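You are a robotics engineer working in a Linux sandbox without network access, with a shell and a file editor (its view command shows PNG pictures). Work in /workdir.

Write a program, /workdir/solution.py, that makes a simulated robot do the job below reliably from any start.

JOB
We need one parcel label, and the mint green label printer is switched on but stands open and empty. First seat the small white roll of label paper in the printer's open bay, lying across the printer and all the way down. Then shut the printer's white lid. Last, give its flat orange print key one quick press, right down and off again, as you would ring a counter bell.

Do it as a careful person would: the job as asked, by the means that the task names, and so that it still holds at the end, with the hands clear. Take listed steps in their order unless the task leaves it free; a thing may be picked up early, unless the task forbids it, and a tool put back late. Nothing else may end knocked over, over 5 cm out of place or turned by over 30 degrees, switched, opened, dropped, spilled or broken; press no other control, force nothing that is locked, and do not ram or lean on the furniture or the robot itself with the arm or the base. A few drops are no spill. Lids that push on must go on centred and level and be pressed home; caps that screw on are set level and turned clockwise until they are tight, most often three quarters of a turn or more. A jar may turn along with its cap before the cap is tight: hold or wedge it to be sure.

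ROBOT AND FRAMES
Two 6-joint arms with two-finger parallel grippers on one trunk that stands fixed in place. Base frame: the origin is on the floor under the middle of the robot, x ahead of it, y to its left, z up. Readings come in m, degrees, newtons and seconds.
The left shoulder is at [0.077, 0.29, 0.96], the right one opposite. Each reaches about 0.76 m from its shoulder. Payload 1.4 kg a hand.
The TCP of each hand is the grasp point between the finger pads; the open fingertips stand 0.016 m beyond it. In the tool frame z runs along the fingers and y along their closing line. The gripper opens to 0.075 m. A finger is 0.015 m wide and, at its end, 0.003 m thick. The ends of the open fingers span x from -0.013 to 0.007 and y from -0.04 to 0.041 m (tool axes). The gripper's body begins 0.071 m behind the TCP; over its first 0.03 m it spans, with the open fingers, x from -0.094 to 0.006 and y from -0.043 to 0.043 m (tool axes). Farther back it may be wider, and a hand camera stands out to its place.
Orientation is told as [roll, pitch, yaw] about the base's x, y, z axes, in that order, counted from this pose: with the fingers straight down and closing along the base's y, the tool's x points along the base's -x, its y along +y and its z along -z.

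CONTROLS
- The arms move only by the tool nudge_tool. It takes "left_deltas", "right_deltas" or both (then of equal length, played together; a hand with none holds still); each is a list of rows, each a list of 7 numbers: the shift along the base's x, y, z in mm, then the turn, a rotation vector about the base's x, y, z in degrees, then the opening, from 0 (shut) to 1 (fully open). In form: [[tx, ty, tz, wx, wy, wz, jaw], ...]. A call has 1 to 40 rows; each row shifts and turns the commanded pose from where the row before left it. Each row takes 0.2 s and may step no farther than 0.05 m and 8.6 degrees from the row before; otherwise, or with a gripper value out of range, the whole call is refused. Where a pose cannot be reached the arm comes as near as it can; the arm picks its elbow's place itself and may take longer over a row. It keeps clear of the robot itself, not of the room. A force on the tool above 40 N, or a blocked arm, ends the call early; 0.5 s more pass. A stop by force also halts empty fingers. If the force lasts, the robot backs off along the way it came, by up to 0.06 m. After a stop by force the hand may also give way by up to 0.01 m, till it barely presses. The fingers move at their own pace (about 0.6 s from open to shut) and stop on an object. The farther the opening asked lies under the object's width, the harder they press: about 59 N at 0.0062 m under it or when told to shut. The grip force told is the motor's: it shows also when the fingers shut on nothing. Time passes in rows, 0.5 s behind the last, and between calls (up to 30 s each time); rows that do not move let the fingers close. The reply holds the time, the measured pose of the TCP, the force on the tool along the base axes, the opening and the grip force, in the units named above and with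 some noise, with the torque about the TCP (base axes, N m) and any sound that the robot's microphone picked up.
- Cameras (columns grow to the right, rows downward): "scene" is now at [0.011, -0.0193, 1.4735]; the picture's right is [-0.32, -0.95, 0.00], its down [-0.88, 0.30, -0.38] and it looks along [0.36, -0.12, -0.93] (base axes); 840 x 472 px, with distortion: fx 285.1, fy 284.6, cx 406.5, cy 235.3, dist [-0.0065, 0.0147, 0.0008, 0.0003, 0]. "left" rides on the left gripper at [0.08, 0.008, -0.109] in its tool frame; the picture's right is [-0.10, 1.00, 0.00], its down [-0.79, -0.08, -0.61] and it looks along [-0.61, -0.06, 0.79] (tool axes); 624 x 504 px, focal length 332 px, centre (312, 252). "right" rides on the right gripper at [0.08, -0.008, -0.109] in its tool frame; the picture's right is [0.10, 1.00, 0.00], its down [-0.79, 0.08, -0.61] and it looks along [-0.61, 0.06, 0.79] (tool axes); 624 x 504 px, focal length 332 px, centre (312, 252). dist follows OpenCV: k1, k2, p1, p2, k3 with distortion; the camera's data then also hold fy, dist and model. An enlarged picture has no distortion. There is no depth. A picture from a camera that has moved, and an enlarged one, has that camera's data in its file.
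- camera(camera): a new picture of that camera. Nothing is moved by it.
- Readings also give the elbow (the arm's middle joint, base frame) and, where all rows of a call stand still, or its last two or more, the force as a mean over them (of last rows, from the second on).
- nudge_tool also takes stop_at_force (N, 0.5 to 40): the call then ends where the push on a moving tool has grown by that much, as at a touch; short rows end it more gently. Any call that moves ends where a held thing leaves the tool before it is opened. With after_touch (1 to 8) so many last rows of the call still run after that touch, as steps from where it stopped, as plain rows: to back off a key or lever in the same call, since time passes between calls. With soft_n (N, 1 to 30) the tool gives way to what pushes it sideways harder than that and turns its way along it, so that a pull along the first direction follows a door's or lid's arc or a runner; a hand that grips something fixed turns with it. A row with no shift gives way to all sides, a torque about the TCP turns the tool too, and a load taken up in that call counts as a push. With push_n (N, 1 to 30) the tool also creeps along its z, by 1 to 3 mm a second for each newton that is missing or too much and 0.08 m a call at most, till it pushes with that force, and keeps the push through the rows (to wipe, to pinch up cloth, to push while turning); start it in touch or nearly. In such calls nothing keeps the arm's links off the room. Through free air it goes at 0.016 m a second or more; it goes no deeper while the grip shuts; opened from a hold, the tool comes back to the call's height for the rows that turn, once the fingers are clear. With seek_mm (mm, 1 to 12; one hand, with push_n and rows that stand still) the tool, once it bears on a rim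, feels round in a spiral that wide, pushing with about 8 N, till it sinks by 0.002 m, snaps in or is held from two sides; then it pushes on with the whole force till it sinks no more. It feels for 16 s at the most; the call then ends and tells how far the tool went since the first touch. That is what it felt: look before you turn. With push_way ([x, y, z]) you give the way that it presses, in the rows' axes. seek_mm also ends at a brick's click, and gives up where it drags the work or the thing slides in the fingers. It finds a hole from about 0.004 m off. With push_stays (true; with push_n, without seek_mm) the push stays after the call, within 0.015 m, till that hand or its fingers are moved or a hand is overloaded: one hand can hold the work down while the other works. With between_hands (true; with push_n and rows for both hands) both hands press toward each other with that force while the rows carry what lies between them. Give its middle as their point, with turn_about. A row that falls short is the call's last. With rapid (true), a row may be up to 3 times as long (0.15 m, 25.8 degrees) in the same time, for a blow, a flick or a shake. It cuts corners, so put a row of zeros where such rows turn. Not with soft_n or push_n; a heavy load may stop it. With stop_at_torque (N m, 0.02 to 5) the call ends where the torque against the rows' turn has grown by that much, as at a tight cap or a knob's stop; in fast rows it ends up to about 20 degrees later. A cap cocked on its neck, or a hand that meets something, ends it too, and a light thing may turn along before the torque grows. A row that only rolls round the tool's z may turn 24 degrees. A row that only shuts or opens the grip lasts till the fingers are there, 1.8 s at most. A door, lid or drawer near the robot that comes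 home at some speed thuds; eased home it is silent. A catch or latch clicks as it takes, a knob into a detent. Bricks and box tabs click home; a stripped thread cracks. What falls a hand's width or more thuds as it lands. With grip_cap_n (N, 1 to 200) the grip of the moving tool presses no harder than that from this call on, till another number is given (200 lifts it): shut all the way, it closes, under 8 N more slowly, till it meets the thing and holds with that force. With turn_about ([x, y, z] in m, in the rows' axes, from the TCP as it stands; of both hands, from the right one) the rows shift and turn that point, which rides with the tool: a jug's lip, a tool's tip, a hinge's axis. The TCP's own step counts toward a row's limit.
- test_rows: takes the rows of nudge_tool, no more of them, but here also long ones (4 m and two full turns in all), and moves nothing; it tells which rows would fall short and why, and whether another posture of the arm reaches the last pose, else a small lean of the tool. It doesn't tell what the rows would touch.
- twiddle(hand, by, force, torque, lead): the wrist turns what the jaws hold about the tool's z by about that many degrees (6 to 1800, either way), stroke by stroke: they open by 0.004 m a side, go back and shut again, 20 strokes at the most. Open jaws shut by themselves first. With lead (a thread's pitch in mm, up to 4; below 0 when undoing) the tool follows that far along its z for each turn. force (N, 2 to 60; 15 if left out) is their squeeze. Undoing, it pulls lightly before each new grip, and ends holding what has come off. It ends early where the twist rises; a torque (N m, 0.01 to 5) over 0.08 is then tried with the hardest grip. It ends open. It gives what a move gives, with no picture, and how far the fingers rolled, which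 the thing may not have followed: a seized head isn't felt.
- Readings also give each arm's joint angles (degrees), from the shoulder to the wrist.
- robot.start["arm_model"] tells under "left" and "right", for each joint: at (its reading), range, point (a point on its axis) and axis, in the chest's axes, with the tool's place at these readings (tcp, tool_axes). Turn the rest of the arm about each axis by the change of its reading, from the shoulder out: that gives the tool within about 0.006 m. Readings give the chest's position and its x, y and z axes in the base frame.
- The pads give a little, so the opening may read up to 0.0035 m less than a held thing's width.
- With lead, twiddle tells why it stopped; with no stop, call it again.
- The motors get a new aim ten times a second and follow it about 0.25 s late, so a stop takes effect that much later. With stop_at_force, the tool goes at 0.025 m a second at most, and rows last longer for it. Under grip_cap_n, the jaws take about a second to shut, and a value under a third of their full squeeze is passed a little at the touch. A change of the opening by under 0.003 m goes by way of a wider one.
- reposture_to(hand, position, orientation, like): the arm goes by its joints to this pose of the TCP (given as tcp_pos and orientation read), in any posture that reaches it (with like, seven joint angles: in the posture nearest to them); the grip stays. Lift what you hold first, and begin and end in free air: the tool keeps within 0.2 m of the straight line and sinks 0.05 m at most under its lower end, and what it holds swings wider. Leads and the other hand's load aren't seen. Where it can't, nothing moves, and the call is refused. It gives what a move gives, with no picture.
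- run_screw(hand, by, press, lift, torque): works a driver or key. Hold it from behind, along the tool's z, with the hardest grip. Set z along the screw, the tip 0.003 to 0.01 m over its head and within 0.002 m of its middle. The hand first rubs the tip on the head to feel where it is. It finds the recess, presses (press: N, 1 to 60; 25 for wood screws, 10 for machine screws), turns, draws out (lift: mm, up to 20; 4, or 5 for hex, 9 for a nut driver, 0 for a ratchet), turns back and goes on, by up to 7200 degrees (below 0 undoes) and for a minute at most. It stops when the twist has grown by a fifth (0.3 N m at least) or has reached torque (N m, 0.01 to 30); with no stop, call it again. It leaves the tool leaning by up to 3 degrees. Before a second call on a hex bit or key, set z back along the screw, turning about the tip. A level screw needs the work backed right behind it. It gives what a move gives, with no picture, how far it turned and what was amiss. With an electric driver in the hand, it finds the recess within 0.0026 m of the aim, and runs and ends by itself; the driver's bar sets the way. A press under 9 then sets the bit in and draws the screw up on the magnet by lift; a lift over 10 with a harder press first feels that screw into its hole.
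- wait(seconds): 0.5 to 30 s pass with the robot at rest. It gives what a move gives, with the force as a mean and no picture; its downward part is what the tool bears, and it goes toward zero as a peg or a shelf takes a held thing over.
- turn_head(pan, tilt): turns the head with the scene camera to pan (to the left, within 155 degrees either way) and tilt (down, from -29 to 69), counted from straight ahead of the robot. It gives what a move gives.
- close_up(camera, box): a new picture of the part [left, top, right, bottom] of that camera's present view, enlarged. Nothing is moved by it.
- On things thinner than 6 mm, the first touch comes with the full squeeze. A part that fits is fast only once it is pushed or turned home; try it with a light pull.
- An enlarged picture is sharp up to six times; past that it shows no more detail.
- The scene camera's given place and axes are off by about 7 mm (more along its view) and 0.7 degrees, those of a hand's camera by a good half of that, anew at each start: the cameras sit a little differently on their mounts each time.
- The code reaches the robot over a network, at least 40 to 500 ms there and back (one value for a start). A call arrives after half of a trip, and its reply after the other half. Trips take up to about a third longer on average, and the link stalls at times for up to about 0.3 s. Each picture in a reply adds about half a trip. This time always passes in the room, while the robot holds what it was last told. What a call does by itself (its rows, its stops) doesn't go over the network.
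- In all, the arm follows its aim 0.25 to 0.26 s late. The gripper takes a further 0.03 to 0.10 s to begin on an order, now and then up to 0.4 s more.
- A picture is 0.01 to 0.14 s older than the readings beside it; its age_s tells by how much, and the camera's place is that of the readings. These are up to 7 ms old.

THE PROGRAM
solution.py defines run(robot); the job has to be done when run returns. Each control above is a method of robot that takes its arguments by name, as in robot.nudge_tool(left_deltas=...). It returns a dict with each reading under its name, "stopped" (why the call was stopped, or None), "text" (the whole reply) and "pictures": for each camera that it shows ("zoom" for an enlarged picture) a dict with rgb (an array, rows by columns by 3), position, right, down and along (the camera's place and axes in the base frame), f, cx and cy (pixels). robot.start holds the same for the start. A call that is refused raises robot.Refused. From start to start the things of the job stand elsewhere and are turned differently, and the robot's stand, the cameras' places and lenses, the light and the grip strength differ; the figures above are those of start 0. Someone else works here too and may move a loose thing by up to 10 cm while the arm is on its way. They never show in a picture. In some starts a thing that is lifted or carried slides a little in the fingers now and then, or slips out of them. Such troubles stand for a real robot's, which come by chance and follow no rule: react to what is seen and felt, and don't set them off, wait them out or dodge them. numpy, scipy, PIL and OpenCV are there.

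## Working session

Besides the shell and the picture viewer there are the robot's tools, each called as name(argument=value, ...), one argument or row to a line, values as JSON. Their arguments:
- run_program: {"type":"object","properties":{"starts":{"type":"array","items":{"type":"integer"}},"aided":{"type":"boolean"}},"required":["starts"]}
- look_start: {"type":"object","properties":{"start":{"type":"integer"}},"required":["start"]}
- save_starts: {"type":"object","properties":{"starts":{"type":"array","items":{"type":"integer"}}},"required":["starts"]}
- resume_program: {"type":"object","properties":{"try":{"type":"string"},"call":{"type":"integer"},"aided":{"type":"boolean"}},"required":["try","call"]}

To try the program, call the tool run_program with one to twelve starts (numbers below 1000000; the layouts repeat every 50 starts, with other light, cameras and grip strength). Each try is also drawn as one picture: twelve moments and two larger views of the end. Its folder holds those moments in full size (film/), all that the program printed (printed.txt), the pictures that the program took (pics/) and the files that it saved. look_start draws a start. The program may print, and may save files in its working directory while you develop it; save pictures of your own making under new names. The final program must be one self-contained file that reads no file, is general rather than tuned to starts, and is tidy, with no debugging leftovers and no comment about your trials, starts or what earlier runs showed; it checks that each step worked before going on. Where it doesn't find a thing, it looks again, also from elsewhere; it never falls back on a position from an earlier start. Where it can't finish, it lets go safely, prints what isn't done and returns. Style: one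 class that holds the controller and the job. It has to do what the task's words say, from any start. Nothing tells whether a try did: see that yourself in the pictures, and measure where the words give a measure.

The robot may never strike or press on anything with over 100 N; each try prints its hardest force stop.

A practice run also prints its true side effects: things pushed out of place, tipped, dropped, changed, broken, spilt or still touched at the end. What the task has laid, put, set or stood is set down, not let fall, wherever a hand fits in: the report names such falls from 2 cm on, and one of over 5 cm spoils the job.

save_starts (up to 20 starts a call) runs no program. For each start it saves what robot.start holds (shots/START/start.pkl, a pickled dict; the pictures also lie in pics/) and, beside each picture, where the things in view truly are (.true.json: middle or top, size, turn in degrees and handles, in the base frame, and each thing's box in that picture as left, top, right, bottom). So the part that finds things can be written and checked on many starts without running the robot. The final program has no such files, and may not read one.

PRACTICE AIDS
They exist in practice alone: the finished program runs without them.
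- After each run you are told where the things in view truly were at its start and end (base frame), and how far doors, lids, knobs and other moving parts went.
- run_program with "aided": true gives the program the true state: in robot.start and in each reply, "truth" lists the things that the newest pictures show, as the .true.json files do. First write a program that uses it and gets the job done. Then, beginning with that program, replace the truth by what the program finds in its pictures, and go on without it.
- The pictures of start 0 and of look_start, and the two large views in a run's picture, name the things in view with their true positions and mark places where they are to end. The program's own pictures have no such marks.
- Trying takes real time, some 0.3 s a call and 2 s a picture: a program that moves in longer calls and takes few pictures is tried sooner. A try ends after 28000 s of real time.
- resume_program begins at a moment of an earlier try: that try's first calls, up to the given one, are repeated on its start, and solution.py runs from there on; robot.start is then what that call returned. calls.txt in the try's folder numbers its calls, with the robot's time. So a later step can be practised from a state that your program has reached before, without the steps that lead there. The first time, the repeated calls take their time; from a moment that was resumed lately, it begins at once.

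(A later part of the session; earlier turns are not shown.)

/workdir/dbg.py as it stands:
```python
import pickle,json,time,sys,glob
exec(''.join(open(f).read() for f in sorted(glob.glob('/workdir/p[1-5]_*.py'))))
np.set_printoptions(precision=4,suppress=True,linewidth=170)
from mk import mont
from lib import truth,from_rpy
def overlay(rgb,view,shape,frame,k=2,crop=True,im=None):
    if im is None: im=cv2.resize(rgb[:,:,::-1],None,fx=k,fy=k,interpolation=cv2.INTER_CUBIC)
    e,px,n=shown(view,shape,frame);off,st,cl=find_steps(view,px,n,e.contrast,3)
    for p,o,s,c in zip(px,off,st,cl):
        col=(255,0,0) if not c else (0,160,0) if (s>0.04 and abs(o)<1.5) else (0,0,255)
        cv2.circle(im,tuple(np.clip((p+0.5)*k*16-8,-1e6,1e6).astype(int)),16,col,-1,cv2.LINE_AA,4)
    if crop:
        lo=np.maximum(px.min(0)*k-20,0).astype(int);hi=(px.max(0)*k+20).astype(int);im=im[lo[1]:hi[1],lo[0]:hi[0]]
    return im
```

```bash
cd /workdir; cat p3_vision.py; cat rep.py
```

```text
# ---------------------------------------------------------------- vision

View = namedtuple("View", "camera focal centre rgb features clear")
Edges = namedtuple("Edges", "points across contrast")  # places, directions across, colour steps that way (or zeros)
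Fit = namedtuple("Fit", "pose match count")  # match: the share of the expected edges that is really there
WORK_AREA = np.array([(0.15, -0.55, DESK_HEIGHT), (0.82, 0.55, DESK_HEIGHT)])  # as far as the arms reach


def features(rgb):
    """Brightness and two hue channels, whose steps depend little on exposure and colour cast."""
    red, green, blue = np.moveaxis(np.log(np.asarray(rgb, np.float32) + 12), -1, 0)
    return np.stack([(red + green + blue) / 5, 2 * (green - red), 1.2 * (blue - green)], -1)


def lit(colour, upness):
    return features(np.asarray(colour) * (0.62 + 0.38 * np.clip(upness, 0, 1))[..., None])


def make_view(picture):
    rgb, focal, centre = picture["rgb"], picture["f"], np.array([picture["cx"], picture["cy"]]) - 0.5
    if "dist" in picture:
        lens = np.array([[focal, 0, centre[0]], [0, picture["fy"], centre[1]], [0, 0, 1]])
        plain = np.array([[focal, 0, centre[0]], [0, focal, centre[1]], [0, 0, 1]])
        rgb = cv2.undistort(rgb, lens, np.asarray(picture["dist"], float), None, plain)
    axes = Rotation.from_matrix(np.column_stack([picture["right"], picture["down"], picture["along"]]))
    rgb = cv2.GaussianBlur(rgb.astype(np.float32), (0, 0), 0.7)
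    return View(pose(picture["position"], axes.as_matrix()), focal, centre, rgb, features(rgb),
                np.ones(rgb.shape[:2], np.uint8))


def project(view, points):
    local = carry(inverse(view.camera), np.atleast_2d(points))
    return view.centre + view.focal * local[..., :2] / np.maximum(local[..., 2:], 0.01)


def on_plane(view, pixels, height):
    """Where the pixels' rays meet the level plane at this height."""
    rays = np.column_stack([(pixels - view.centre) / view.focal, np.ones(len(pixels))]) @ view.camera[:3, :3].T
    eye = view.camera[:3, 3]
    return eye + rays * (height - eye[2]) / np.minimum(rays[:, 2:], -0.05)


def masked(view, solids, margin):
    """The view with the convex hulls of these point sets marked as hidden."""
    hidden = np.zeros_like(view.clear)
    for points in solids:
        outline = np.clip(project(view, points), -5000, 5000).round().astype(np.int32)
        cv2.fillConvexPoly(hidden, cv2.convexHull(outline), 1)
    return view._replace(clear=view.clear & (1 - cv2.dilate(hidden, np.ones((2 * margin + 1,) * 2, np.uint8))))


def sample(image, pixels):
    pixels = pixels.astype(np.float32)
    return cv2.remap(image, pixels[..., 0], pixels[..., 1], cv2.INTER_LINEAR, borderValue=0)


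def box_edges(boxes, eye, spacing=0.003):
    """Points on the edges of the boxes that show from the eye."""
    parts = []
    for index, (frame, half, radius) in enumerate(zip(boxes.frames, boxes.halves, boxes.radii)):
        for k in range(3):
            i, j = (k + 1) % 3, (k + 2) % 3
            run = half[k] - radius - 0.001
            count = int(2 * run / spacing + 0.5)
            if count < 1:
                continue
            places = np.outer((2 * np.arange(count) + 1 - count) / count * run, frame[:3, k]) + frame[:3, 3]
            for a, b in ((1, 1), (1, -1), (-1, 1), (-1, -1)):
                first, second = a * frame[:3, i], b * frame[:3, j]
                parts.append(np.hstack([places + first * half[i] + second * half[j],
                                        np.tile(np.r_[frame[:3, k], first, second, index], (count, 1))]))
    table = np.vstack(parts)
    sight = table[:, :3] - eye
    facing = np.stack([(sight * table[:, 6:9]).sum(1) < 0, (sight * table[:, 9:12]).sum(1) < 0])
    table, crease = table[facing.any(0)], facing.all(0)[facing.any(0)]
    points, outward, owner = table[:, :3], table[:, 6:9] + table[:, 9:12], table[:, 12].astype(int)
    across = unit(np.cross(points - eye, table[:, 3:6]))
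    across *= np.sign((across * outward).sum(1, keepdims=True) + 1e-9)
    distance = np.linalg.norm(points - eye, axis=1)
    beyond_desk = distance * points[:, 2] > 0.3 * (eye[2] - points[:, 2])
    looks, own, hidden, against_room = [], False, False, False
    for side in (1, -1):
        reach, box, normal = cast(boxes, eye, unit(points + side * 0.0007 * across - eye))
        met = np.isfinite(reach)
        looks.append(np.where(met[:, None], lit(boxes.colours[box], normal[:, 2]), features(WOOD)))
        own = own | (met & (box == owner))
        hidden = hidden | ((reach < distance - 0.004) & (box != owner))
        against_room = against_room | (beyond_desk & ~met)
    contrast = looks[0] - looks[1]
    rounded = points + boxes.radii[owner, None] * (np.where(crease[:, None], unit(outward), across) - outward)
    telling = (np.linalg.norm(contrast[:, 1:], axis=1) > 0.15) | (contrast[:, 0] < -0.15) | crease
    keep = own & ~hidden & telling & (np.linalg.norm(contrast, axis=1) > 0.15)
    return Edges(rounded[keep], across[keep], (contrast * ~against_room[:, None])[keep])


def roll_edges(eye, up):
    """Points on the outline, the near rim and the core of the roll on the desk, as they show from the eye."""
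    angles, radius = np.radians(np.arange(0, 360, 9)), ROLL_RADIUS
    ring = np.outer(np.cos(angles), Y) + np.outer(np.sin(angles), Z)
    front = ring @ eye > radius
    outside, mantle = features(WOOD), lit(WHITE, ring @ up)
    parts = []
    for end in (1, -1):
        rim = end * ROLL_HALF_LENGTH * X + radius * ring
        across = unit(np.cross(rim - eye, np.cross(X, ring)))
        if end * eye[0] > ROLL_HALF_LENGTH + 0.1 * np.linalg.norm(eye):
            across *= np.sign((across * ring).sum(1, keepdims=True))
            face = lit(WHITE, end * up[0]) - 0.16 * X
            parts.append((rim, across, np.where(front[:, None], mantle, outside) - face))
            core = rim - (radius - CORE_RADIUS) * ring
            parts.append((core[::3], across[::3], np.tile(0.2 * X, (len(core[::3]), 1))))
        else:
            across *= np.sign(end * across[:, :1])
            parts.append((rim[front], across[front], (outside - mantle)[front]))
    toward = unit(eye * (Y + Z))
    lean = radius / max(np.hypot(eye[1], eye[2]), 1.01 * radius)
    line = np.outer(np.linspace(-0.92, 0.92, 20) * ROLL_HALF_LENGTH, X)
    for side in (1, -1):
        normal = lean * toward + side * np.sqrt(1 - lean ** 2) * np.cross(X, toward)
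        parts.append((line + radius * normal, np.tile(normal, (len(line), 1)),
                      np.tile(outside - lit(WHITE, normal @ up), (len(line), 1))))
    return Edges(*map(np.vstack, zip(*parts)))


def some(edges, keep):
    return Edges(*(column[keep] for column in edges))


def printer_shape(lid_angle):
    """A shape gives the edges of a thing at a pose, as they show from an eye in the thing's frame."""
    boxes = printer_boxes(lid_angle)
    return lambda frame, eye: box_edges(boxes, eye)


def roll_on_desk(frame, eye):
    edges = roll_edges(eye, frame[2, :3])
    return some(edges, np.linalg.norm(edges.contrast, axis=1) > 0.15)


def roll_anywhere(frame, eye):
    edges = roll_edges(eye, frame[2, :3])
    return edges._replace(contrast=0 * edges.contrast)


def roll_by_printer(printer, lid_angle):
    boxes = printer_boxes(lid_angle)

    def shape(frame, eye):
        edges, local = roll_anywhere(frame, eye), inverse(printer) @ frame
        sight = (edges.points - eye) @ local[:3, :3].T
        reach = cast(boxes, carry(local, eye[None])[0], unit(sight))[0]
        return some(edges, reach > np.linalg.norm(sight, axis=1) - 0.001)

    return shape


def finger_shape(opening):
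    points, ways = [], []
    for side in (1, -1):
        outline = (FINGER_OUTLINE + opening / 2 * Y) * (1, side, 1)
        for a, b in zip(outline, outline[1:]):
            count = max(1, int(np.linalg.norm(b - a) / 0.0015))
            points += [a + (b - a) * (k + 0.5) / count for k in range(count)]
            ways += [side * (b - a)] * count
    points, contrast = np.array(points), np.tile(features(WOOD) - features(BLACK), (len(points), 1))
    return lambda frame, eye: Edges(points, unit(np.cross(ways, points - eye)), contrast)


def shown(view, shape, frame):
    """The shape's edges for a thing at this pose, with their pixels and normals in the picture."""
    edges = shape(frame, (inverse(frame) @ view.camera)[:3, 3])
    pixels = project(view, carry(frame, edges.points))
    return edges, pixels, unit(project(view, carry(frame, edges.points + 1e-4 * edges.across)) - pixels)


def per_step(contrast):
    """Weights of the features, by which a colour step of this contrast comes to one."""
    return contrast / ((contrast ** 2).sum(1, keepdims=True) + 1e-9)


def find_steps(view, pixels, normals, contrast, span):
    """Along each normal: how far off the expected colour step lies, how strong it is, and whether it can show."""
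    offsets = np.arange(-span - 1, span + 2)
    line = pixels[:, None] + offsets[:, None] * normals[:, None]
    steps, clear = np.gradient(sample(view.features, line), axis=1), sample(view.clear, line) > 0
    slope = np.where(contrast.any(1, keepdims=True), np.einsum("nkc,nc->nk", steps, per_step(contrast)),
                     np.linalg.norm(steps, axis=2) / 0.5)
    slope = slope * (clear & np.roll(clear, 1, 1) & np.roll(clear, -1, 1))
    inner = slope[:, 1:-1]
    peaks = np.where((inner >= slope[:, :-2]) & (inner >= slope[:, 2:]), np.minimum(inner, 0.25), 0)
    best = (peaks * np.exp(-0.5 * (offsets[1:-1] / (0.8 * span)) ** 2)).argmax(1)
    # The logarithm pulls a step toward its dark side, so its exact place comes from the plain colours.
    near = offsets[best + 1, None] + np.arange(-3, 4)
    colours = sample(view.rgb, pixels[:, None] + near[..., None] * normals[:, None])
    rise = np.einsum("nkc,nc->nk", colours[:, 2:] - colours[:, :-2], colours[:, 4] - colours[:, 2])
    row, top = np.arange(len(pixels)), rise[:, 1:-1].argmax(1)
    before, at, after = (rise[row, top + k] for k in range(3))
    shift = np.clip(0.5 * (before - after) / np.minimum(before - 2 * at + after, -1e-6), -0.5, 0.5)
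    return near[row, top + 2] + shift, peaks[row, best], clear[:, span - 1:span + 4].all(1)


def refine(view, shape, guess, slack, pivot=None, spans=(10, 6, 4, 3)):
    """Fit a thing's pose to the picture. slack: how far it may shift along and turn about the guess's axes."""
    pivot = guess[:3, 3] if pivot is None else pivot
    slack, axes = np.asarray(slack, float), guess[:3, :3]

    def moved(change):
        spin = turn(axes @ (change * slack)[3:], 1.0)
        return pose(pivot - spin @ pivot + axes @ (change * slack)[:3], spin) @ guess

    change = np.zeros(6)
    for span in spans:
        edges, pixels, normals = shown(view, shape, moved(change))
        if len(pixels) < 12:
            return Fit(guess, 0.0, 0)
        offset, strength, clear = find_steps(view, pixels, normals, edges.contrast, span)
        found = clear & (strength > 0.04)
        size = np.linalg.norm(edges.contrast, axis=1)
        trust = found * np.minimum(strength / 0.15, 1) * np.where(size > 0, np.minimum(size / 0.5, 1), 1)

        def miss(change):
            return ((project(view, carry(moved(change), edges.points)) - pixels) * normals).sum(1) - offset

        slopes = np.column_stack([(miss(change + 0.01 * step) - miss(change)) * 100 for step in np.eye(6)])
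        for scale in (span / 2, span / 3, span / 4, span / 4):
            error = miss(change)
            weight = 0.25 * trust / (1 + (error / scale) ** 2) / max(scale, 1)
            change = change - np.linalg.solve(slopes.T * weight @ slopes + np.eye(6),
                                              slopes.T @ (weight * error) + change)
    agree = found & (np.abs(miss(change)) < 1.5)
    return Fit(moved(change), agree.sum() / max(clear.sum(), 12), int(agree.sum()))


def best_fit(view, shape, guesses, slack, pivot=None):
    fits = (refine(view, shape, guess, slack, pivot) for guess in guesses)
    return max(fits, key=lambda fit: fit.match * fit.count)


def lid_angle(view, printer):
    def score(angle):
        """Each edge that is there counts for the angle, and each that is missing against it."""
        edges, pixels, normals = shown(view, printer_shape(angle), printer)
        offset, strength, clear = find_steps(view, pixels, normals, edges.contrast, 3)
        return ((strength > 0.04) * np.exp(-0.5 * (offset / 1.2) ** 2) - 0.4)[clear].sum()

    rough = max(np.linspace(0, LID_OPEN, 36), key=score)
    return max(np.clip(rough + np.arange(-2, 3), 0, LID_OPEN), key=score)


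def search(view, shape, guess, size, spread, turns, keep=3):
    """The likeliest poses of a thing of this size within spread of the guess, turned on the desk by any of turns."""
    distance = np.linalg.norm(guess[:3, 3] - view.camera[:3, 3])
    blur = max(1.0, 0.018 * size * view.focal / distance)
    smooth = cv2.GaussianBlur(view.features, (0, 0), blur)
    slopes = np.concatenate([np.gradient(smooth, axis=1), np.gradient(smooth, axis=0)], 2) * 2.5 * blur
    slopes = np.pad(slopes * view.clear[..., None], ((1, 1), (1, 1), (0, 0)))
    span = spread * view.focal / distance
    steps = np.arange(-span, span + 1, max(1.5 * blur, span / 16))
    shifts = np.stack(np.meshgrid(steps, steps), -1).reshape(-1, 2)
    ranked = []
    for angle in turns:
        frame = pose(guess[:3, 3], turn(guess[:3, 2], angle) @ guess[:3, :3])
        edges, pixels, normals = shown(view, shape, frame)
        few = slice(None, None, len(pixels) // 200 + 1)
        expected = per_step(edges.contrast)[few]
        expected = np.hstack([expected * normals[few, :1], expected * normals[few, 1:]]).astype(np.float32)
        at = np.clip(pixels[few] + shifts[:, None] + 1.5, 0, np.array(slopes.shape[1::-1]) - 1).astype(int)
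        score = np.clip(np.einsum("snc,nc->sn", slopes[at[..., 1], at[..., 0]], expected), -0.6, 0.6).mean(1)
        centre = project(view, frame[:3, 3]) + shifts[score.argmax()]
        ranked.append((score.max(), pose(on_plane(view, centre, frame[2, 3])[0], frame[:3, :3])))
    return [frame for _, frame in sorted(ranked, key=lambda entry: -entry[0])[:keep]]


def fit_roll(view, guess, spread, turns, slack):
    """Fit the roll on the desk near the guess, also a little along its axis, as a shadow may pass for its end."""
    guesses = search(view, roll_on_desk, guess, 0.06, spread, turns)
    return best_fit(view, roll_on_desk, [*guesses, *(guesses[0] @ pose(np.outer((-0.011, 0.011), X)))], slack)


def in_work_area(places):
    return ((places > WORK_AREA[0]) & (places < WORK_AREA[1]))[:, :2].all(1)


def pale_patches(view, height, least, most):
    """Places within reach, nearest first, where something paler than the desk covers least to most square metres."""
    x, y = combinations(np.arange(0.42, 0.8, 0.01), np.arange(-0.3, 0.3, 0.01))
    pixels = project(view, np.column_stack([x, y, np.full(len(x), DESK_HEIGHT)]))[None]
    looks = sample(view.features, pixels)[sample(view.clear, pixels) > 0]
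    if not len(looks):
        return []
    desk = np.median(looks, 0)
    pale = (view.features[..., 1] > desk[1] + 0.35) & (view.features[..., 0] > desk[0] + 0.1)
    _, _, stats, centres = cv2.connectedComponentsWithStats(
        cv2.morphologyEx(pale * view.clear, cv2.MORPH_OPEN, np.ones((2, 2), np.uint8)))
    places = on_plane(view, centres[1:], height)
    depths = (places - view.camera[:3, 3]) @ view.camera[:3, 2]
    areas = stats[1:, cv2.CC_STAT_AREA] * (depths / view.focal) ** 2
    fitting = (areas > least) & (areas < most) & in_work_area(places)
    return sorted(places[fitting], key=lambda place: np.linalg.norm(place - WORK_AREA.mean(0)))


def desk_front(view, height):
    """How far ahead of the robot the desk's front edge runs, as a polynomial in y."""
    x, slant = combinations(np.arange(0.25, 0.55, 0.003), np.arange(-0.15, 0.15, 0.01))
    y = np.linspace(-0.25, 0.25, 60)
    lines = np.stack(np.broadcast_arrays(x[:, None] + np.outer(slant, y), y, height), -1)
    on_desk, beyond = (sample(view.features, project(view, lines + step * X))[..., 0] for step in (0.004, -0.004))
    best = np.percentile(on_desk - beyond, 30, axis=1).argmax()
    return slant[best], x[best]


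def free_spots(view, height):
    """Places on bare desk, well away from its front edge."""
    x, y = combinations(np.arange(0.06, 0.32, 0.03), np.arange(-0.3, 0.28, 0.03))
    x = x + np.polyval(desk_front(view, height), y)
    spots = np.column_stack([x, y, np.full(len(x), height)])
    around = spots[:, None] + np.column_stack(combinations(*[np.linspace(-0.045, 0.045, 13)] * 2, [0]))
    looks = sample(cv2.GaussianBlur(view.features, (0, 0), 1), project(view, around))
    odd = np.abs(looks - np.median(looks, (0, 1))).max(1) > (0.4, 0.3, 0.3)
    return spots[~odd.any(1)]


def is_white(view, printer, lid, roll):
    """Whether a roll at this pose in the bay shows as white, where the empty printer would show as mint."""
    boxes, eye = printer_boxes(lid), (inverse(printer) @ view.camera)[:3, 3]

    def hue(points, colour, unhidden, percentile):
        reach, box, _ = cast(boxes, eye, unit(points - eye))
        pixels = project(view, carry(printer, points))[None]
        chosen = (boxes.colours[box] == colour).all(1) & np.isfinite(reach) & (sample(view.clear, pixels)[0] > 0)
        chosen &= reach > unhidden * np.linalg.norm(points - eye, axis=1)
        return np.percentile(sample(view.features, pixels)[0, chosen, 1], percentile) if chosen.any() else np.nan

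    core = carry(inverse(printer) @ roll, tube(np.zeros(3), X, 0.7 * ROLL_RADIUS, 0.8 * ROLL_HALF_LENGTH, 9))
    around = np.column_stack(combinations(np.arange(-60, 160, 3), np.arange(-50, 51, 3), [30])) * MM
    return not hue(core, MINT, True, 75) > hue(around, WHITE, False, 50) + 0.16


def hides_rails(view, printer, lid, roll):
    """Whether the edges on the bay's floor are gone where a roll at this pose would hide them."""
    edges, pixels, normals = shown(view, printer_shape(lid), printer)
    offset, strength, clear = find_steps(view, pixels, normals, edges.contrast, 3)
    covered = sample(masked(view, [carry(roll, 0.87 * ROLL_POINTS)], 0).clear, pixels[None])[0] == 0
    behind = clear & covered & (np.abs(edges.points - (0, 0, 0.01)) < (0.03, 0.03, 0.01)).all(1)
    return ((strength > 0.04) & (np.abs(offset) < 1.5))[behind].sum() <= max(behind.sum() / 2, 2)


def shows_label(view, printer):
    """Whether there is print on the output tray; None if too little of the tray shows to tell."""
    x, y = np.meshgrid(np.arange(122, 146, 0.5), np.arange(-26, 26, 0.5))
    points = np.column_stack([x.ravel(), y.ravel(), np.full(x.size, 5.5)]) * MM
    eye, pixels = (inverse(printer) @ view.camera)[:3, 3], project(view, carry(printer, points)).reshape(*x.shape, 2)
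    unhidden = cast(printer_boxes(0), eye, unit(points - eye))[0] > np.linalg.norm(points - eye, axis=1) - 0.002
    showing = cv2.erode(sample(view.clear, pixels) * unhidden.reshape(x.shape), np.ones((9, 9), np.uint8)) > 0
    brightness = sample(view.rgb, pixels).mean(2)
    paper = cv2.morphologyEx(brightness, cv2.MORPH_CLOSE, np.ones((13, 1), np.uint8))
    if (showing & (brightness < 0.88 * paper)).sum() > 40:
        return True
    return False if showing.mean() > 0.7 else None


# usage: rep.py run  -> one-line digest per try
import sys,glob,re
for r in sorted(glob.glob(f'/workdir/runs/{sys.argv[1]}*'),key=lambda r:int(r.split('start')[1])):
    try: L=open(r+'/dev.txt').read().split('\n')
    except Exception: print(r,'no dev.txt'); continue
    out=[]
    for l in L:
        if l.startswith('=='): out.append(l[3:].replace('right','R').replace('left','L').replace(' ',''))
        if l.startswith('!!'): out.append('['+l[3:].replace('Setback: ','')+']')
        if l.startswith('INK'): out.append(l)
        if 'BAY' in l: out.append(re.sub(r' +',' ',l.strip()))
        if 'UNSEEN' in l: out.append('UNSEEN')
        m=re.search(r"heard: ([^']*)",l)
        if m: out.append('<'+m.group(1)+'>')
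        if 'stopped in' in l: out.append('STOP('+('force' if 'force on' in l else 'left' if 'left the' in l else 'other')+')')
        if 'out of reach' in l and not l.startswith('!!'): out.append('REACH')
    t=[l for l in L if l.startswith('  t')]
    print(r.split('start')[1],t[-1].split()[0] if t else '',' '.join(out))
```

run_program(
  starts=[122,124,125,126,127,129,130,132,133,134,136,137],
)

```text
start 122: the program ran to its end; ended at 163 s after 84 calls; force stops 0; side effects: none; picture: runs/055_start122/film.png
truly, at the start (base frame, m): thermal label roll middle [0.545, -0.282, 0.766], turned 159.0 degrees; printer roll bay top [0.559, -0.033, 0.762], turned 140.0 degrees; printer roll lid middle [0.525, -0.073, 0.846], turned to 105.0 degrees (shut 0.0, open 105.0); print key middle [0.586, 0.044, 0.813], slid to -0.0 (shut 0.0, open 0.002); printer power switch middle [0.607, 0.007, 0.813], slid to 0.012 (shut 0.0, open 0.012); label printer middle [0.596, 0.012, 0.779], turned 140.0 degrees
truly, at the end (base frame, m): printer roll bay top [0.559, -0.033, 0.762], turned 140.0 degrees; printer roll lid middle [0.558, -0.034, 0.802], turned to -0.0 degrees (shut 0.0, open 105.0); print key middle [0.587, 0.044, 0.814], slid to -0.0 (shut 0.0, open 0.002)
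truly, parts that move: printer roll lid turns from 0 (shut) to 105 (open) degrees: 105 at the start, -0 to 105 on the way, -0 at the end; print key slides from 0 (shut) to 2 (open) mm: -0 at the start, -0 to -0 on the way, -0 at the end; printer power switch slides from 0 (shut) to 12 (open) mm: 12 at the start, 12 to 12 on the way, 12 at the end; wax warmer switch slides from 0 (shut) to 12 (open) mm: 0 at the start, 0 to 0 on the way, 0 at the end

start 124: the program ran to its end; ended at 196 s after 105 calls; force stops 0; side effects: none; picture: runs/055_start124/film.png
truly, at the start (base frame, m): thermal label roll middle [0.532, -0.196, 0.766], turned 12.0 degrees; printer roll bay top [0.604, -0.046, 0.762], turned -74.0 degrees; printer roll lid middle [0.655, -0.032, 0.846], turned to 105.0 degrees (shut 0.0, open 105.0); print key middle [0.537, -0.094, 0.813], slid to -0.0 (shut 0.0, open 0.002); printer power switch middle [0.541, -0.052, 0.813], slid to 0.012 (shut 0.0, open 0.012); label printer middle [0.548, -0.062, 0.779], turned -74.0 degrees
truly, at the end (base frame, m): thermal label roll middle [0.602, -0.046, 0.778], turned -75.0 degrees; printer roll bay top [0.604, -0.046, 0.762], turned -74.0 degrees; printer roll lid middle [0.605, -0.046, 0.802], turned to -0.0 degrees (shut 0.0, open 105.0); print key middle [0.537, -0.094, 0.814], slid to -0.0 (shut 0.0, open 0.002)
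truly, parts that move: printer roll lid turns from 0 (shut) to 105 (open) degrees: 105 at the start, -0 to 105 on the way, -0 at the end; print key slides from 0 (shut) to 2 (open) mm: -0 at the start, -0 to -0 on the way, -0 at the end; printer power switch slides from 0 (shut) to 12 (open) mm: 12 at the start, 12 to 12 on the way, 12 at the end; wax warmer switch slides from 0 (shut) to 12 (open) mm: 0 at the start, 0 to 0 on the way, 0 at the end

start 125: the program ran to its end; ended at 198 s after 113 calls; force stops 0; side effects: none; picture: runs/055_start125/film.png
truly, at the start (base frame, m): thermal label roll middle [0.588, -0.148, 0.766], turned -97.0 degrees; printer roll bay top [0.487, 0.069, 0.762], turned 121.0 degrees; printer roll lid middle [0.441, 0.042, 0.846], turned to 105.0 degrees (shut 0.0, open 105.0); print key middle [0.538, 0.133, 0.813], slid to -0.0 (shut 0.0, open 0.002); printer power switch middle [0.546, 0.091, 0.813], slid to 0.012 (shut 0.0, open 0.012); label printer middle [0.537, 0.099, 0.779], turned 121.0 degrees
truly, at the end (base frame, m): printer roll bay top [0.487, 0.069, 0.762], turned 121.0 degrees; printer roll lid middle [0.485, 0.069, 0.802], turned to -0.0 degrees (shut 0.0, open 105.0); print key middle [0.538, 0.133, 0.814], slid to -0.0 (shut 0.0, open 0.002)
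truly, parts that move: printer roll lid turns from 0 (shut) to 105 (open) degrees: 105 at the start, -0 to 105 on the way, -0 at the end; print key slides from 0 (shut) to 2 (open) mm: -0 at the start, -0 to -0 on the way, -0 at the end; printer power switch slides from 0 (shut) to 12 (open) mm: 12 at the start, 12 to 12 on the way, 12 at the end

start 126: the program ran to its end; ended at 162 s after 102 calls; force stops 0; side effects: none; picture: runs/055_start126/film.png
truly, at the start (base frame, m): thermal label roll middle [0.547, -0.177, 0.766], turned 27.0 degrees; printer roll bay top [0.614, 0.094, 0.762], turned -27.0 degrees; printer roll lid middle [0.638, 0.141, 0.846], turned to 105.0 degrees (shut 0.0, open 105.0); print key middle [0.603, 0.013, 0.813], slid to -0.0 (shut 0.0, open 0.002); printer power switch middle [0.575, 0.045, 0.813], slid to 0.012 (shut 0.0, open 0.012); label printer middle [0.587, 0.042, 0.779], turned -27.0 degrees
truly, at the end (base frame, m): printer roll bay top [0.614, 0.094, 0.762], turned -27.0 degrees; printer roll lid middle [0.614, 0.096, 0.802], turned to -0.0 degrees (shut 0.0, open 105.0); print key middle [0.603, 0.013, 0.814], slid to -0.0 (shut 0.0, open 0.002)
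truly, parts that move: printer roll lid turns from 0 (shut) to 105 (open) degrees: 105 at the start, -0 to 105 on the way, -0 at the end; print key slides from 0 (shut) to 2 (open) mm: -0 at the start, -0 to -0 on the way, -0 at the end; printer power switch slides from 0 (shut) to 12 (open) mm: 12 at the start, 12 to 12 on the way, 12 at the end; wax warmer switch slides from 0 (shut) to 12 (open) mm: 0 at the start, 0 to 0 on the way, 0 at the end

start 127: the program ran to its end; ended at 199 s after 91 calls; force stops 0; side effects: none; picture: runs/055_start127/film.png
truly, at the start (base frame, m): thermal label roll middle [0.41, -0.169, 0.766], turned 17.0 degrees; printer roll bay top [0.518, 0.202, 0.762], turned -120.0 degrees; printer roll lid middle [0.564, 0.175, 0.846], turned to 105.0 degrees (shut 0.0, open 105.0); print key middle [0.437, 0.216, 0.813], slid to -0.0 (shut 0.0, open 0.002); printer power switch middle [0.47, 0.243, 0.813], slid to 0.012 (shut 0.0, open 0.012); label printer middle [0.467, 0.231, 0.779], turned -120.0 degrees; index card middle [0.69, 0.39, 0.751], turned -87.0 degrees
truly, at the end (base frame, m): printer roll bay top [0.518, 0.202, 0.762], turned -120.0 degrees; printer roll lid middle [0.519, 0.201, 0.802], turned to -0.0 degrees (shut 0.0, open 105.0); print key middle [0.437, 0.216, 0.814], slid to -0.0 (shut 0.0, open 0.002); printer power switch middle [0.47, 0.243, 0.813], slid to 0.012 (shut 0.0, open 0.012); label printer middle [0.467, 0.231, 0.779], turned -120.0 degrees
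truly, parts that move: printer roll lid turns from 0 (shut) to 105 (open) degrees: 105 at the start, -0 to 105 on the way, -0 at the end; print key slides from 0 (shut) to 2 (open) mm: -0 at the start, -0 to -0 on the way, -0 at the end; printer power switch slides from 0 (shut) to 12 (open) mm: 12 at the start, 12 to 12 on the way, 12 at the end

start 129: the program ran to its end; ended at 128 s after 57 calls; force stops 0; side effects: none; picture: runs/055_start129/film.png
truly, at the start (base frame, m): thermal label roll middle [0.619, -0.164, 0.766], turned 180.0 degrees; printer roll bay top [0.459, 0.027, 0.762], turned 59.0 degrees; printer roll lid middle [0.413, 0.055, 0.846], turned to 105.0 degrees (shut 0.0, open 105.0); print key middle [0.539, 0.012, 0.813], slid to -0.0 (shut 0.0, open 0.002); printer power switch middle [0.506, -0.015, 0.813], slid to 0.012 (shut 0.0, open 0.012); label printer middle [0.509, -0.003, 0.779], turned 59.0 degrees
truly, at the end (base frame, m): thermal label roll middle [0.459, 0.028, 0.778], turned -122.0 degrees; printer roll bay top [0.459, 0.027, 0.762], turned 59.0 degrees; printer roll lid middle [0.457, 0.028, 0.802], turned to -0.0 degrees (shut 0.0, open 105.0); print key middle [0.539, 0.011, 0.814], slid to -0.0 (shut 0.0, open 0.002)
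truly, parts that move: printer roll lid turns from 0 (shut) to 105 (open) degrees: 105 at the start, -0 to 105 on the way, -0 at the end; print key slides from 0 (shut) to 2 (open) mm: -0 at the start, -0 to -0 on the way, -0 at the end; printer power switch slides from 0 (shut) to 12 (open) mm: 12 at the start, 12 to 12 on the way, 12 at the end

start 130: the program ran to its end; ended at 165 s after 86 calls; force stops 0; side effects: none; picture: runs/055_start130/film.png
truly, at the start (base frame, m): thermal label roll middle [0.587, -0.208, 0.766], turned 23.0 degrees; printer roll bay top [0.6, 0.125, 0.762], turned -154.0 degrees; printer roll lid middle [0.624, 0.078, 0.846], turned to 105.0 degrees (shut 0.0, open 105.0); print key middle [0.541, 0.182, 0.813], slid to -0.0 (shut 0.0, open 0.002); printer power switch middle [0.583, 0.186, 0.813], slid to 0.012 (shut 0.0, open 0.012); label printer middle [0.574, 0.178, 0.779], turned -154.0 degrees
truly, at the end (base frame, m): printer roll bay top [0.6, 0.125, 0.762], turned -154.0 degrees; printer roll lid middle [0.601, 0.124, 0.802], turned to -0.0 degrees (shut 0.0, open 105.0); print key middle [0.541, 0.182, 0.814], slid to -0.0 (shut 0.0, open 0.002)
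truly, parts that move: printer roll lid turns from 0 (shut) to 105 (open) degrees: 105 at the start, -0 to 105 on the way, -0 at the end; print key slides from 0 (shut) to 2 (open) mm: -0 at the start, -0 to -0 on the way, -0 at the end; printer power switch slides from 0 (shut) to 12 (open) mm: 12 at the start, 12 to 12 on the way, 12 at the end

start 132: the program ran to its end; ended at 163 s after 81 calls; force stops 0; side effects: none; picture: runs/055_start132/film.png
truly, at the start (base frame, m): thermal label roll middle [0.454, -0.126, 0.766], turned -158.0 degrees; printer roll bay top [0.5, 0.113, 0.762], turned -171.0 degrees; printer roll lid middle [0.509, 0.061, 0.846], turned to 105.0 degrees (shut 0.0, open 105.0); print key middle [0.46, 0.185, 0.813], slid to -0.0 (shut 0.0, open 0.002); printer power switch middle [0.502, 0.176, 0.813], slid to 0.012 (shut 0.0, open 0.012); label printer middle [0.491, 0.171, 0.779], turned -171.0 degrees; index card middle [0.64, 0.29, 0.751], turned -87.0 degrees
truly, at the end (base frame, m): printer roll bay top [0.5, 0.113, 0.762], turned -171.0 degrees; printer roll lid middle [0.501, 0.112, 0.802], turned to -0.0 degrees (shut 0.0, open 105.0); print key middle [0.46, 0.185, 0.814], slid to -0.0 (shut 0.0, open 0.002); printer power switch middle [0.502, 0.176, 0.813], slid to 0.012 (shut 0.0, open 0.012); label printer middle [0.491, 0.171, 0.779], turned -171.0 degrees
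truly, parts that move: printer roll lid turns from 0 (shut) to 105 (open) degrees: 105 at the start, -0 to 105 on the way, -0 at the end; print key slides from 0 (shut) to 2 (open) mm: -0 at the start, -0 to -0 on the way, -0 at the end; printer power switch slides from 0 (shut) to 12 (open) mm: 12 at the start, 12 to 12 on the way, 12 at the end

start 133: the program ran to its end; ended at 152 s after 73 calls; force stops 0; side effects: none; picture: runs/055_start133/film.png
truly, at the start (base frame, m): thermal label roll middle [0.45, -0.079, 0.766], turned 74.0 degrees; printer roll lid middle [0.747, 0.008, 0.846], turned to 105.0 degrees (shut 0.0, open 105.0); print key middle [0.634, -0.061, 0.813], slid to -0.0 (shut 0.0, open 0.002); printer power switch middle [0.635, -0.019, 0.813], slid to 0.012 (shut 0.0, open 0.012); label printer middle [0.642, -0.029, 0.779], turned -71.0 degrees
truly, at the end (base frame, m): thermal label roll middle [0.698, -0.011, 0.778], turned 110.0 degrees; printer roll bay top [0.697, -0.008, 0.762], turned -70.0 degrees; printer roll lid middle [0.698, -0.008, 0.802], turned to -0.0 degrees (shut 0.0, open 105.0); print key middle [0.634, -0.061, 0.814], slid to -0.0 (shut 0.0, open 0.002)
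truly, parts that move: printer roll lid turns from 0 (shut) to 105 (open) degrees: 105 at the start, -0 to 105 on the way, -0 at the end; print key slides from 0 (shut) to 2 (open) mm: -0 at the start, -0 to -0 on the way, -0 at the end; printer power switch slides from 0 (shut) to 12 (open) mm: 12 at the start, 12 to 12 on the way, 12 at the end; wax warmer switch slides from 0 (shut) to 12 (open) mm: 0 at the start, 0 to 0 on the way, 0 at the end

start 134: the program ran to its end; ended at 144 s after 81 calls; force stops 0; side effects: none; picture: runs/055_start134/film.png
truly, at the start (base frame, m): thermal label roll middle [0.498, -0.183, 0.766], turned -157.0 degrees; printer roll lid middle [0.47, 0.131, 0.846], turned to 105.0 degrees (shut 0.0, open 105.0); print key middle [0.603, 0.129, 0.813], slid to -0.0 (shut 0.0, open 0.002); printer power switch middle [0.579, 0.093, 0.813], slid to 0.012 (shut 0.0, open 0.012); label printer middle [0.579, 0.106, 0.779], turned 77.0 degrees; index card middle [0.69, 0.34, 0.751], turned -87.0 degrees
truly, at the end (base frame, m): printer roll bay top [0.522, 0.119, 0.762], turned 77.0 degrees; printer roll lid middle [0.52, 0.12, 0.802], turned to -0.0 degrees (shut 0.0, open 105.0); print key middle [0.603, 0.129, 0.814], slid to -0.0 (shut 0.0, open 0.002)
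truly, parts that move: printer roll lid turns from 0 (shut) to 105 (open) degrees: 105 at the start, -0 to 105 on the way, -0 at the end; print key slides from 0 (shut) to 2 (open) mm: -0 at the start, -0 to -0 on the way, -0 at the end; printer power switch slides from 0 (shut) to 12 (open) mm: 12 at the start, 12 to 12 on the way, 12 at the end; wax warmer switch slides from 0 (shut) to 12 (open) mm: 0 at the start, 0 to 0 on the way, 0 at the end

start 136: the program ran to its end; ended at 107 s after 60 calls; force stops 0; side effects: none; picture: runs/055_start136/film.png
truly, at the start (base frame, m): thermal label roll middle [0.443, -0.025, 0.766], turned 56.0 degrees; printer roll bay top [0.519, 0.243, 0.762], turned -5.0 degrees; printer roll lid middle [0.523, 0.296, 0.846], turned to 105.0 degrees (shut 0.0, open 105.0); print key middle [0.54, 0.164, 0.813], slid to -0.0 (shut 0.0, open 0.002); printer power switch middle [0.502, 0.182, 0.813], slid to 0.012 (shut 0.0, open 0.012); label printer middle [0.514, 0.184, 0.779], turned -5.0 degrees; index card middle [0.69, 0.39, 0.751], turned -87.0 degrees
truly, at the end (base frame, m): printer roll lid middle [0.519, 0.244, 0.802], turned to -0.0 degrees (shut 0.0, open 105.0); print key middle [0.54, 0.164, 0.814], slid to -0.0 (shut 0.0, open 0.002); printer power switch middle [0.502, 0.182, 0.813], slid to 0.012 (shut 0.0, open 0.012); label printer middle [0.514, 0.184, 0.779], turned -5.0 degrees
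truly, parts that move: printer roll lid turns from 0 (shut) to 105 (open) degrees: 105 at the start, -0 to 105 on the way, -0 at the end; print key slides from 0 (shut) to 2 (open) mm: -0 at the start, -0 to -0 on the way, -0 at the end; printer power switch slides from 0 (shut) to 12 (open) mm: 12 at the start, 12 to 12 on the way, 12 at the end

start 137: the program ran to its end; ended at 186 s after 91 calls; force stops 0; side effects: none; picture: runs/055_start137/film.png
truly, at the start (base frame, m): thermal label roll middle [0.492, -0.242, 0.766], turned -92.0 degrees; printer roll bay top [0.611, 0.097, 0.762], turned -131.0 degrees; printer roll lid middle [0.652, 0.063, 0.846], turned to 105.0 degrees (shut 0.0, open 105.0); print key middle [0.535, 0.126, 0.813], slid to -0.0 (shut 0.0, open 0.002); printer power switch middle [0.572, 0.146, 0.813], slid to 0.012 (shut 0.0, open 0.012); label printer middle [0.567, 0.135, 0.779], turned -131.0 degrees
truly, at the end (base frame, m): printer roll bay top [0.61, 0.095, 0.762], turned -131.0 degrees; printer roll lid middle [0.611, 0.095, 0.802], turned to -0.0 degrees (shut 0.0, open 105.0); print key middle [0.534, 0.125, 0.814], slid to -0.0 (shut 0.0, open 0.002)
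truly, parts that move: printer roll lid turns from 0 (shut) to 105 (open) degrees: 105 at the start, -0 to 105 on the way, -0 at the end; print key slides from 0 (shut) to 2 (open) mm: -0 at the start, -0 to -0 on the way, -0 at the end; printer power switch slides from 0 (shut) to 12 (open) mm: 12 at the start, 12 to 12 on the way, 12 at the end; wax warmer switch slides from 0 (shut) to 12 (open) mm: 0 at the start, 0 to 0 on the way, 0 at the end
```

```bash
cd /workdir; python3 rep.py 055 | cut -c1-600
```

```text
122 t163.2 pickR10 lay_downL35 STOP(left) [the arm was stopped on its way.] pickL35 seatL BAY [-1.3 1.5 27.8] [-0.2 -1. ] True shut_lid <click> tap_key <click, click> INK None peer_at INK True [The print key clicked more than once: it may have bounced.]
124 t195.8 pickRends seatR STOP(left) [the arm was stopped on its way.] pickR15 lay_downRends pickRends seatR BAY [ 0.7 -1.1 27.6] [ 0.5 -0.2] True shut_lid <click> tap_key <click> INK True
125 t197.6 pickRends [the fingers have missed the roll.] pickRends lay_downL10 pickLends seatL <thud> STOP(left) [the arm was stopped on its way.] pickL10 seatL BAY [ 2.2 -2.3 27.9] [-0.2 -0.2] True shut_lid <click> tap_key <click> INK True
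126 t162.2 pickR15 lay_downL35 STOP(left) [the arm was stopped on its way.] pickL40 seatL [the roll does not go in between its guides.] seatL BAY [-2.1 1.5 27.9] [-0.1 0.8] True shut_lid <click> tap_key <click> INK None peer_at INK True
127 t198.4 pickL-10 [the roll is not where it was.] pickR10 lay_downL0 pickL0 seatL BAY [-2.2 -1.4 29.4] [0.2 0.6] True shut_lid <click> tap_key <click> INK True
129 t127.5 pickR30 seatR BAY [-0.4 1.2 27.8] [ 1.1 -0.1] True shut_lid <click> tap_key <click> INK True
130 t164.9 pickR20 [the roll is not where it was.] pickRends lay_downL30 pickL30 seatL BAY [-0.9 -2.6 28.3] [ 0.5 -0.1] True shut_lid <click> tap_key <click> INK True
132 t162.4 pickR10 lay_downL5 pickL5 seatL BAY [ 0.4 -1. 27.5] [-0. -0.2] True shut_lid <click> tap_key <click> INK True
133 t152.3 pickRends seatR UNSEEN UNSEEN BAY [ 0.1 2.2 28.5] [0.1 1. ] True shut_lid shut_lid <click> tap_key <click> INK True
134 t144.4 pickR10 lay_downL0 pickL0 seatL BAY [ 0.8 0.4 28.3] [0.3 0.6] True shut_lid <click> tap_key <click> INK True
136 t107.1 pickL5 seatL BAY [-0.4 2.1 27.8] [-0.1 0.2] True shut_lid <click> tap_key <click> INK None peer_at INK True
137 t185.7 pickR10 lay_downLends pickLends [the roll is not where it was.] pickLends seatL UNSEEN UNSEEN BAY [ 1.5 -2.5 27.9] [2.8 1.9] True shut_lid <click> tap_key <click> INK True
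```

```bash
cd /workdir; for s in 122 124 125 126; do echo "#### $s"; grep -n -B7 -A3 "left the" runs/055_start$s/dev.txt | cut -c1-230; done; grep -h -i "slip\|fell\|drop" runs/055_start12[2456]/*.txt | cut -c1-200 | head
```

```text
#### 122
13-view 5 right 0.95 grip [ 0.5 -0.   6.5] y-0.3 [-11.6  -0.1]
14-    ROLL [-200.1 -148.6   50.1] [-20.5   1.6] 
15-== lay_down left 35
16-  t27.9 r n11 d [-141  133  -18] Fz 2.5 op 0.0306 e 102   miss [-0.7 -0.   0.6]
17-view 6 right 0.95 <0.99/112> grip [ 4.   0.  20.6] y-0.4 [-2.2 -0.1]
18-    ROLL [-187.6   43.    32.1] [35.8 -9.6] 
19-  t30.5 r n2 d [ 0 -5 -9] Fz 1.2 op 0.0306 e 106   miss [-1.5 -0.4 -1.2]
20:  t31.6 r n2 d [ 0  0 -7] Fz 0.1 op 0.0002 e 105 stopped in row 2 (right hand): the held thing left the tool; the commanded pose is now the 
21-!! Setback: the arm was stopped on its way.
22-  t32.8 r n1 d [0 0 0] Fz 0.1 op 0.0079 e 105  
23-  t34.2 r n3 d [ 3  1 39] Fz -3.1 op 0.0079 e 102   miss [-0.1 -0.2 -2.1]
#### 124
10-view 4 right 0.99 <1.00/78> roll [ 532.  -193.7  766.4] y14.9 [ 1.1 -0. ]
11-  t21.5 r n3 d [ -4  -9 -48] Fz 1.8 op 0.0721 e 63   miss [ 1.1 -1.   1.4]
12-  t23.1 r n1 d [0 0 0] Fz 0.6 op 0.0516 e 63  
13-  t24.7 r n4 d [ 5  2 53] Fz -2.5 op 0.0516 e 59   miss [-2.1  0.2 -0.8]
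14-view 5 right 0.99 grip [ 3.9  0.1 19.9] y90.2 [ 0. -0.]
15-    ROLL [112.3 125.2  52.7] [-57.3  -0.4] 
16-== seat right
17:  t27.6 r n17 d [ 64 149  34] Fz -1.9 op 0.0156 e 61 stopped in row 7 (right hand): the held thing left the tool; the commanded pose is now the 
18-!! Setback: the arm was stopped on its way.
19-  t28.8 r n1 d [0 0 0] Fz -0.6 op 0.0231 e 61  
20-  t32.6 r n15 d [-290 -282  126] Fz 0.8 op 0.0231 e 100   miss [ 2.2 -1.7 -1.7]
#### 125
52-view 16 left 0.98 <0.97/76> roll [ 440.8 -145.7  776.9] y42.7 [-2.7 -0. ]
53-  t81.0 l n3 d [ 14 -13 -26] Fz 1.2 op 0.0721 e 60   miss [ 0.4 -0.5  1.1]
54-  t82.9 l n1 d [0 0 0] Fz 1.4 op 0.0518 e 60  
55-  t84.3 l n4 d [ 1 -1 54] Fz -1.8 op 0.0518 e 57   miss [-0.5  0.4 -3.2]
56-view 17 left 0.98 grip [ 6.6 -0.7 18. ] y88.1 [1.3 0. ]
57-    ROLL [-136.7 -168.4   69.3] [55.8 -2.1] 
58-== seat left
59:  t87.5 l n18 d [ 35 215  15] Fz -4.3 op 0.0108 e 52 stopped in row 8 (left hand): the held thing left the tool; the commanded pose is now the  ['heard: thud']
60-!! Setback: the arm was stopped on its way.
61-  t88.5 l n1 d [0 0 0] Fz -2.4 op 0.0188 e 52  
62-  t93.3 l n21 d [-173  513   30] Fz 0.0 op 0.0188 e 100   miss [-0.1 -1.7  2.7]
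#### 126
9-view 4 right 0.94 <0.86/96> roll [ 551.3 -170.2  768. ] y30.6 [ 4.6 -0. ]
10-  t16.3 r n3 d [  6   3 -34] Fz 0.8 op 0.0517 e 62   miss [ 1.1  0.5 -1.7]
11-  t18.6 r n1 d [0 0 0] Fz 0.3 op 0.0308 e 62  
12-  t19.9 r n4 d [ 4  0 51] Fz -2.1 op 0.0303 e 59   miss [-2.2 -1.3 -5.7]
13-view 5 right 0.94 <0.91/102> grip [ 5.4  0.  20. ] y-0.3 [3.2 0. ]
14-    ROLL [275.8  63.4  36. ] [ 46.3 -17.6] 
15-== lay_down left 35
16:  t25.9 r n17 d [-141   14   -6] Fz 0.6 op 0.0007 e 90 stopped in row 13 (right hand): the held thing left the tool; the commanded pose is now th 
17-!! Setback: the arm was stopped on its way.
18-  t26.9 r n1 d [0 0 0] Fz 0.5 op 0.0092 e 90  
19-  t30.3 r n14 d [-204 -292  156] Fz -0.3 op 0.0092 e 100   miss [ 2.3 -2.  -1.2]
```

```bash
cd /workdir; sed -n '/== tap_key/,$p' runs/055_start122/dev.txt | cut -c1-200 | head -30; ls runs/055_start122; cat lv.py
```

```text
== tap_key
  t132.0 l n20 d [ 332 -391 -130] Fz -1.0 op 0.0744 e 55   miss [-1.3 -0.1  3.3]
view 25 left 0.99 printer [558.2 -30.4 747.3] y51.0 [-2.4  0.8] tip [ 78.8  28.1 117.6]
  t135.5 l n1 d [0 0 0] Fz 0.5 op 0.0004 e 55  
  t142.6 l n31 d [  1   4 -15] Fz 2.7 op 0.0004 e 56   miss [ 0.1 -2.1  1.8]
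view 26 left 0.99 printer [557.9 -33.6 752.3] y51.1 [-2.7  1. ] tip [ 73.8  25.8 106.5]
  t144.5 l n2 d [ -1  -3 -12] Fz 0.0 op 0.0004 e 57   miss [-1.7 -0.  -2.8]
  t145.5 l n1 d [  1   1 -12] Fz 2.5 op 0.0004 e 58   miss [2.  1.  2.5]
view 27 left 0.99 printer [558.3 -33.4 752.6] y51.1 [-2.8  1.2] tip [74.5 24.8 83.6]
  t147.1 l n1 d [ 0  0 -4] Fz 0.9 op 0.0004 e 58  
  t149.6 l n7 d [ 3 -2 25] Fz -1.6 op 0.0004 e 57  ['heard: click, click']
  t151.0 l n3 d [ 2  2 23] Fz -1.1 op 0.0004 e 53   miss [-0.5 -0.1 -3.3]
view 28 left 0.99 printer [557.5 -33.8 754. ] y51.1 [-2.8  1.4] tip [ 73.3  25.7 104.9]
INK None
== peer_at
  t157.2 l n4 d [16 74 -3] Fz -0.6 op 0.0004 e 55   miss [ 0.7  1.7 -5. ]
view 29 left 0.99 printer [559.9 -35.6 755.4] y51.0 [-2.7  0.7] tip [145.4  60.6 108.1]
INK True
!! The print key clicked more than once: it may have bounced.
  t161.8 l n16 d [-354  315  127] Fz -1.7 op 0.0004 e 98   miss [ 1.9 -0.9  4.6]
  t163.2 l n1 d [0 0 0] Fz 1.0 op 0.0749 e 98  
calls.txt
dev.txt
film
film.png
log.pkl
pics
printed.txt
solution.py
# usage: lv.py run [view indices] -> v/lv.png
from dbg import *
run=glob.glob(f'/workdir/runs/{sys.argv[1]}*')[0]
L=pickle.load(open(run+'/log.pkl','rb'))
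views=[]
for l in L:
    if l['kind']=='view': views.append((l,[]))
    elif views and l['kind'] in('printer','roll','grip','seated','head printer','head roll'): views[-1][1].append(l)
def getview(l):
    rgb=cv2.imdecode(l['rgb'],1).astype(np.float32)
    return View(l['camera'],l['focal'],l['centre'],rgb,features(rgb),cv2.imdecode(l['clear'],0))
if __name__=='__main__':
    idx=[int(a) for a in sys.argv[2].split(',')] if len(sys.argv)>2 else range(len(views))
    k=float(sys.argv[3]) if len(sys.argv)>3 else 1
    ims=[]
    for i in idx:
        l,fs=views[i];v=getview(l);rgb=v.rgb.astype(np.uint8)
        im=cv2.resize(rgb[:,:,::-1],None,fx=k,fy=k,interpolation=cv2.INTER_CUBIC)
        for f in fs:
            if f['kind'].endswith('printer'): overlay(rgb,v,printer_shape(f.get('lid',l['lid'])),f['pose'],k,False,im)
            if f['kind'] in('roll','head roll'): overlay(rgb,v,roll_on_desk,f['pose'],k,False,im)
            if f['kind']=='seated': overlay(rgb,v,roll_by_printer(f['printer'],l['lid']),f['pose'],k,False,im)
            if f['kind']=='grip': overlay(rgb,v._replace(clear=np.ones_like(v.clear)),roll_anywhere,l['tool']@f['pose'],k,False,im)
        cv2.putText(im,str(i),(5,20),0,0.7,(0,255,255),2);ims.append(im)
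    mont(ims,min(3,len(ims)) if k<=1 else min(2,len(ims)),'/workdir/v/lv.png')
```

```bash
cd /workdir; grep -l "left the tool" runs/*/dev.txt | sed 's/runs.//; s/.dev.txt//' | tr '\n' ' '; echo; echo whole; for r in runs/*; do [ -f $r/dev.txt ] && grep -q "== seat" $r/dev.txt && basename $r; done | tr '\n' ' ' | sed 's/_start/:/g'; python3 lv.py 055_start126 4,5 1
```

```text
015_start10 024_start4 028_start9 031_start29 031_start38 032_start87 034_start52 036_start51 036_start65 036_start67 037_start110 055_start122 055_start124 055_start125 055_start126 
whole
015:10 024:1 024:3 024:4 024:8 026:0 026:13 026:2 026:3 026:5 027:11 027:15 027:22 027:24 027:25 027:26 027:28 027:30 027:31 027:33 027:37 027:9 028:24 028:33 028:37 028:9 029:12 029:14 029:24 029:33 029:37 029:6 029:7 029:9 030:16 030:17 030:18 030:19 030:20 030:21 030:23 030:27 031:10 031:20 031:29 031:32 031:34 031:35 031:36 031:38 031:39 032:29 032:55 032:63 032:72 032:75 032:76 032:78 032:79 032:80 032:87 034:50 034:52 034:54 034:57 034:60 034:68 034:71 034:84 036:51 036:53 036:56 036:58 036:59 036:61 036:62 036:64 036:65 036:67 036:69 036:73 037:104 037:106 037:107 037:110 037:112 037:114 037:119 037:121 037:123 037:128 037:131 037:135 038:100 038:101 038:66 038:74 038:77 038:81 038:82 038:83 038:85 038:86 038:88 038:89 039:102 039:103 039:105 039:108 039:109 039:111 039:113 039:115 039:116 039:117 039:118 039:120 049:33 049:8 055:122 055:124 055:125 055:126 055:127 055:129 055:130 055:132 055:133 055:134 055:136 055:137 
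```

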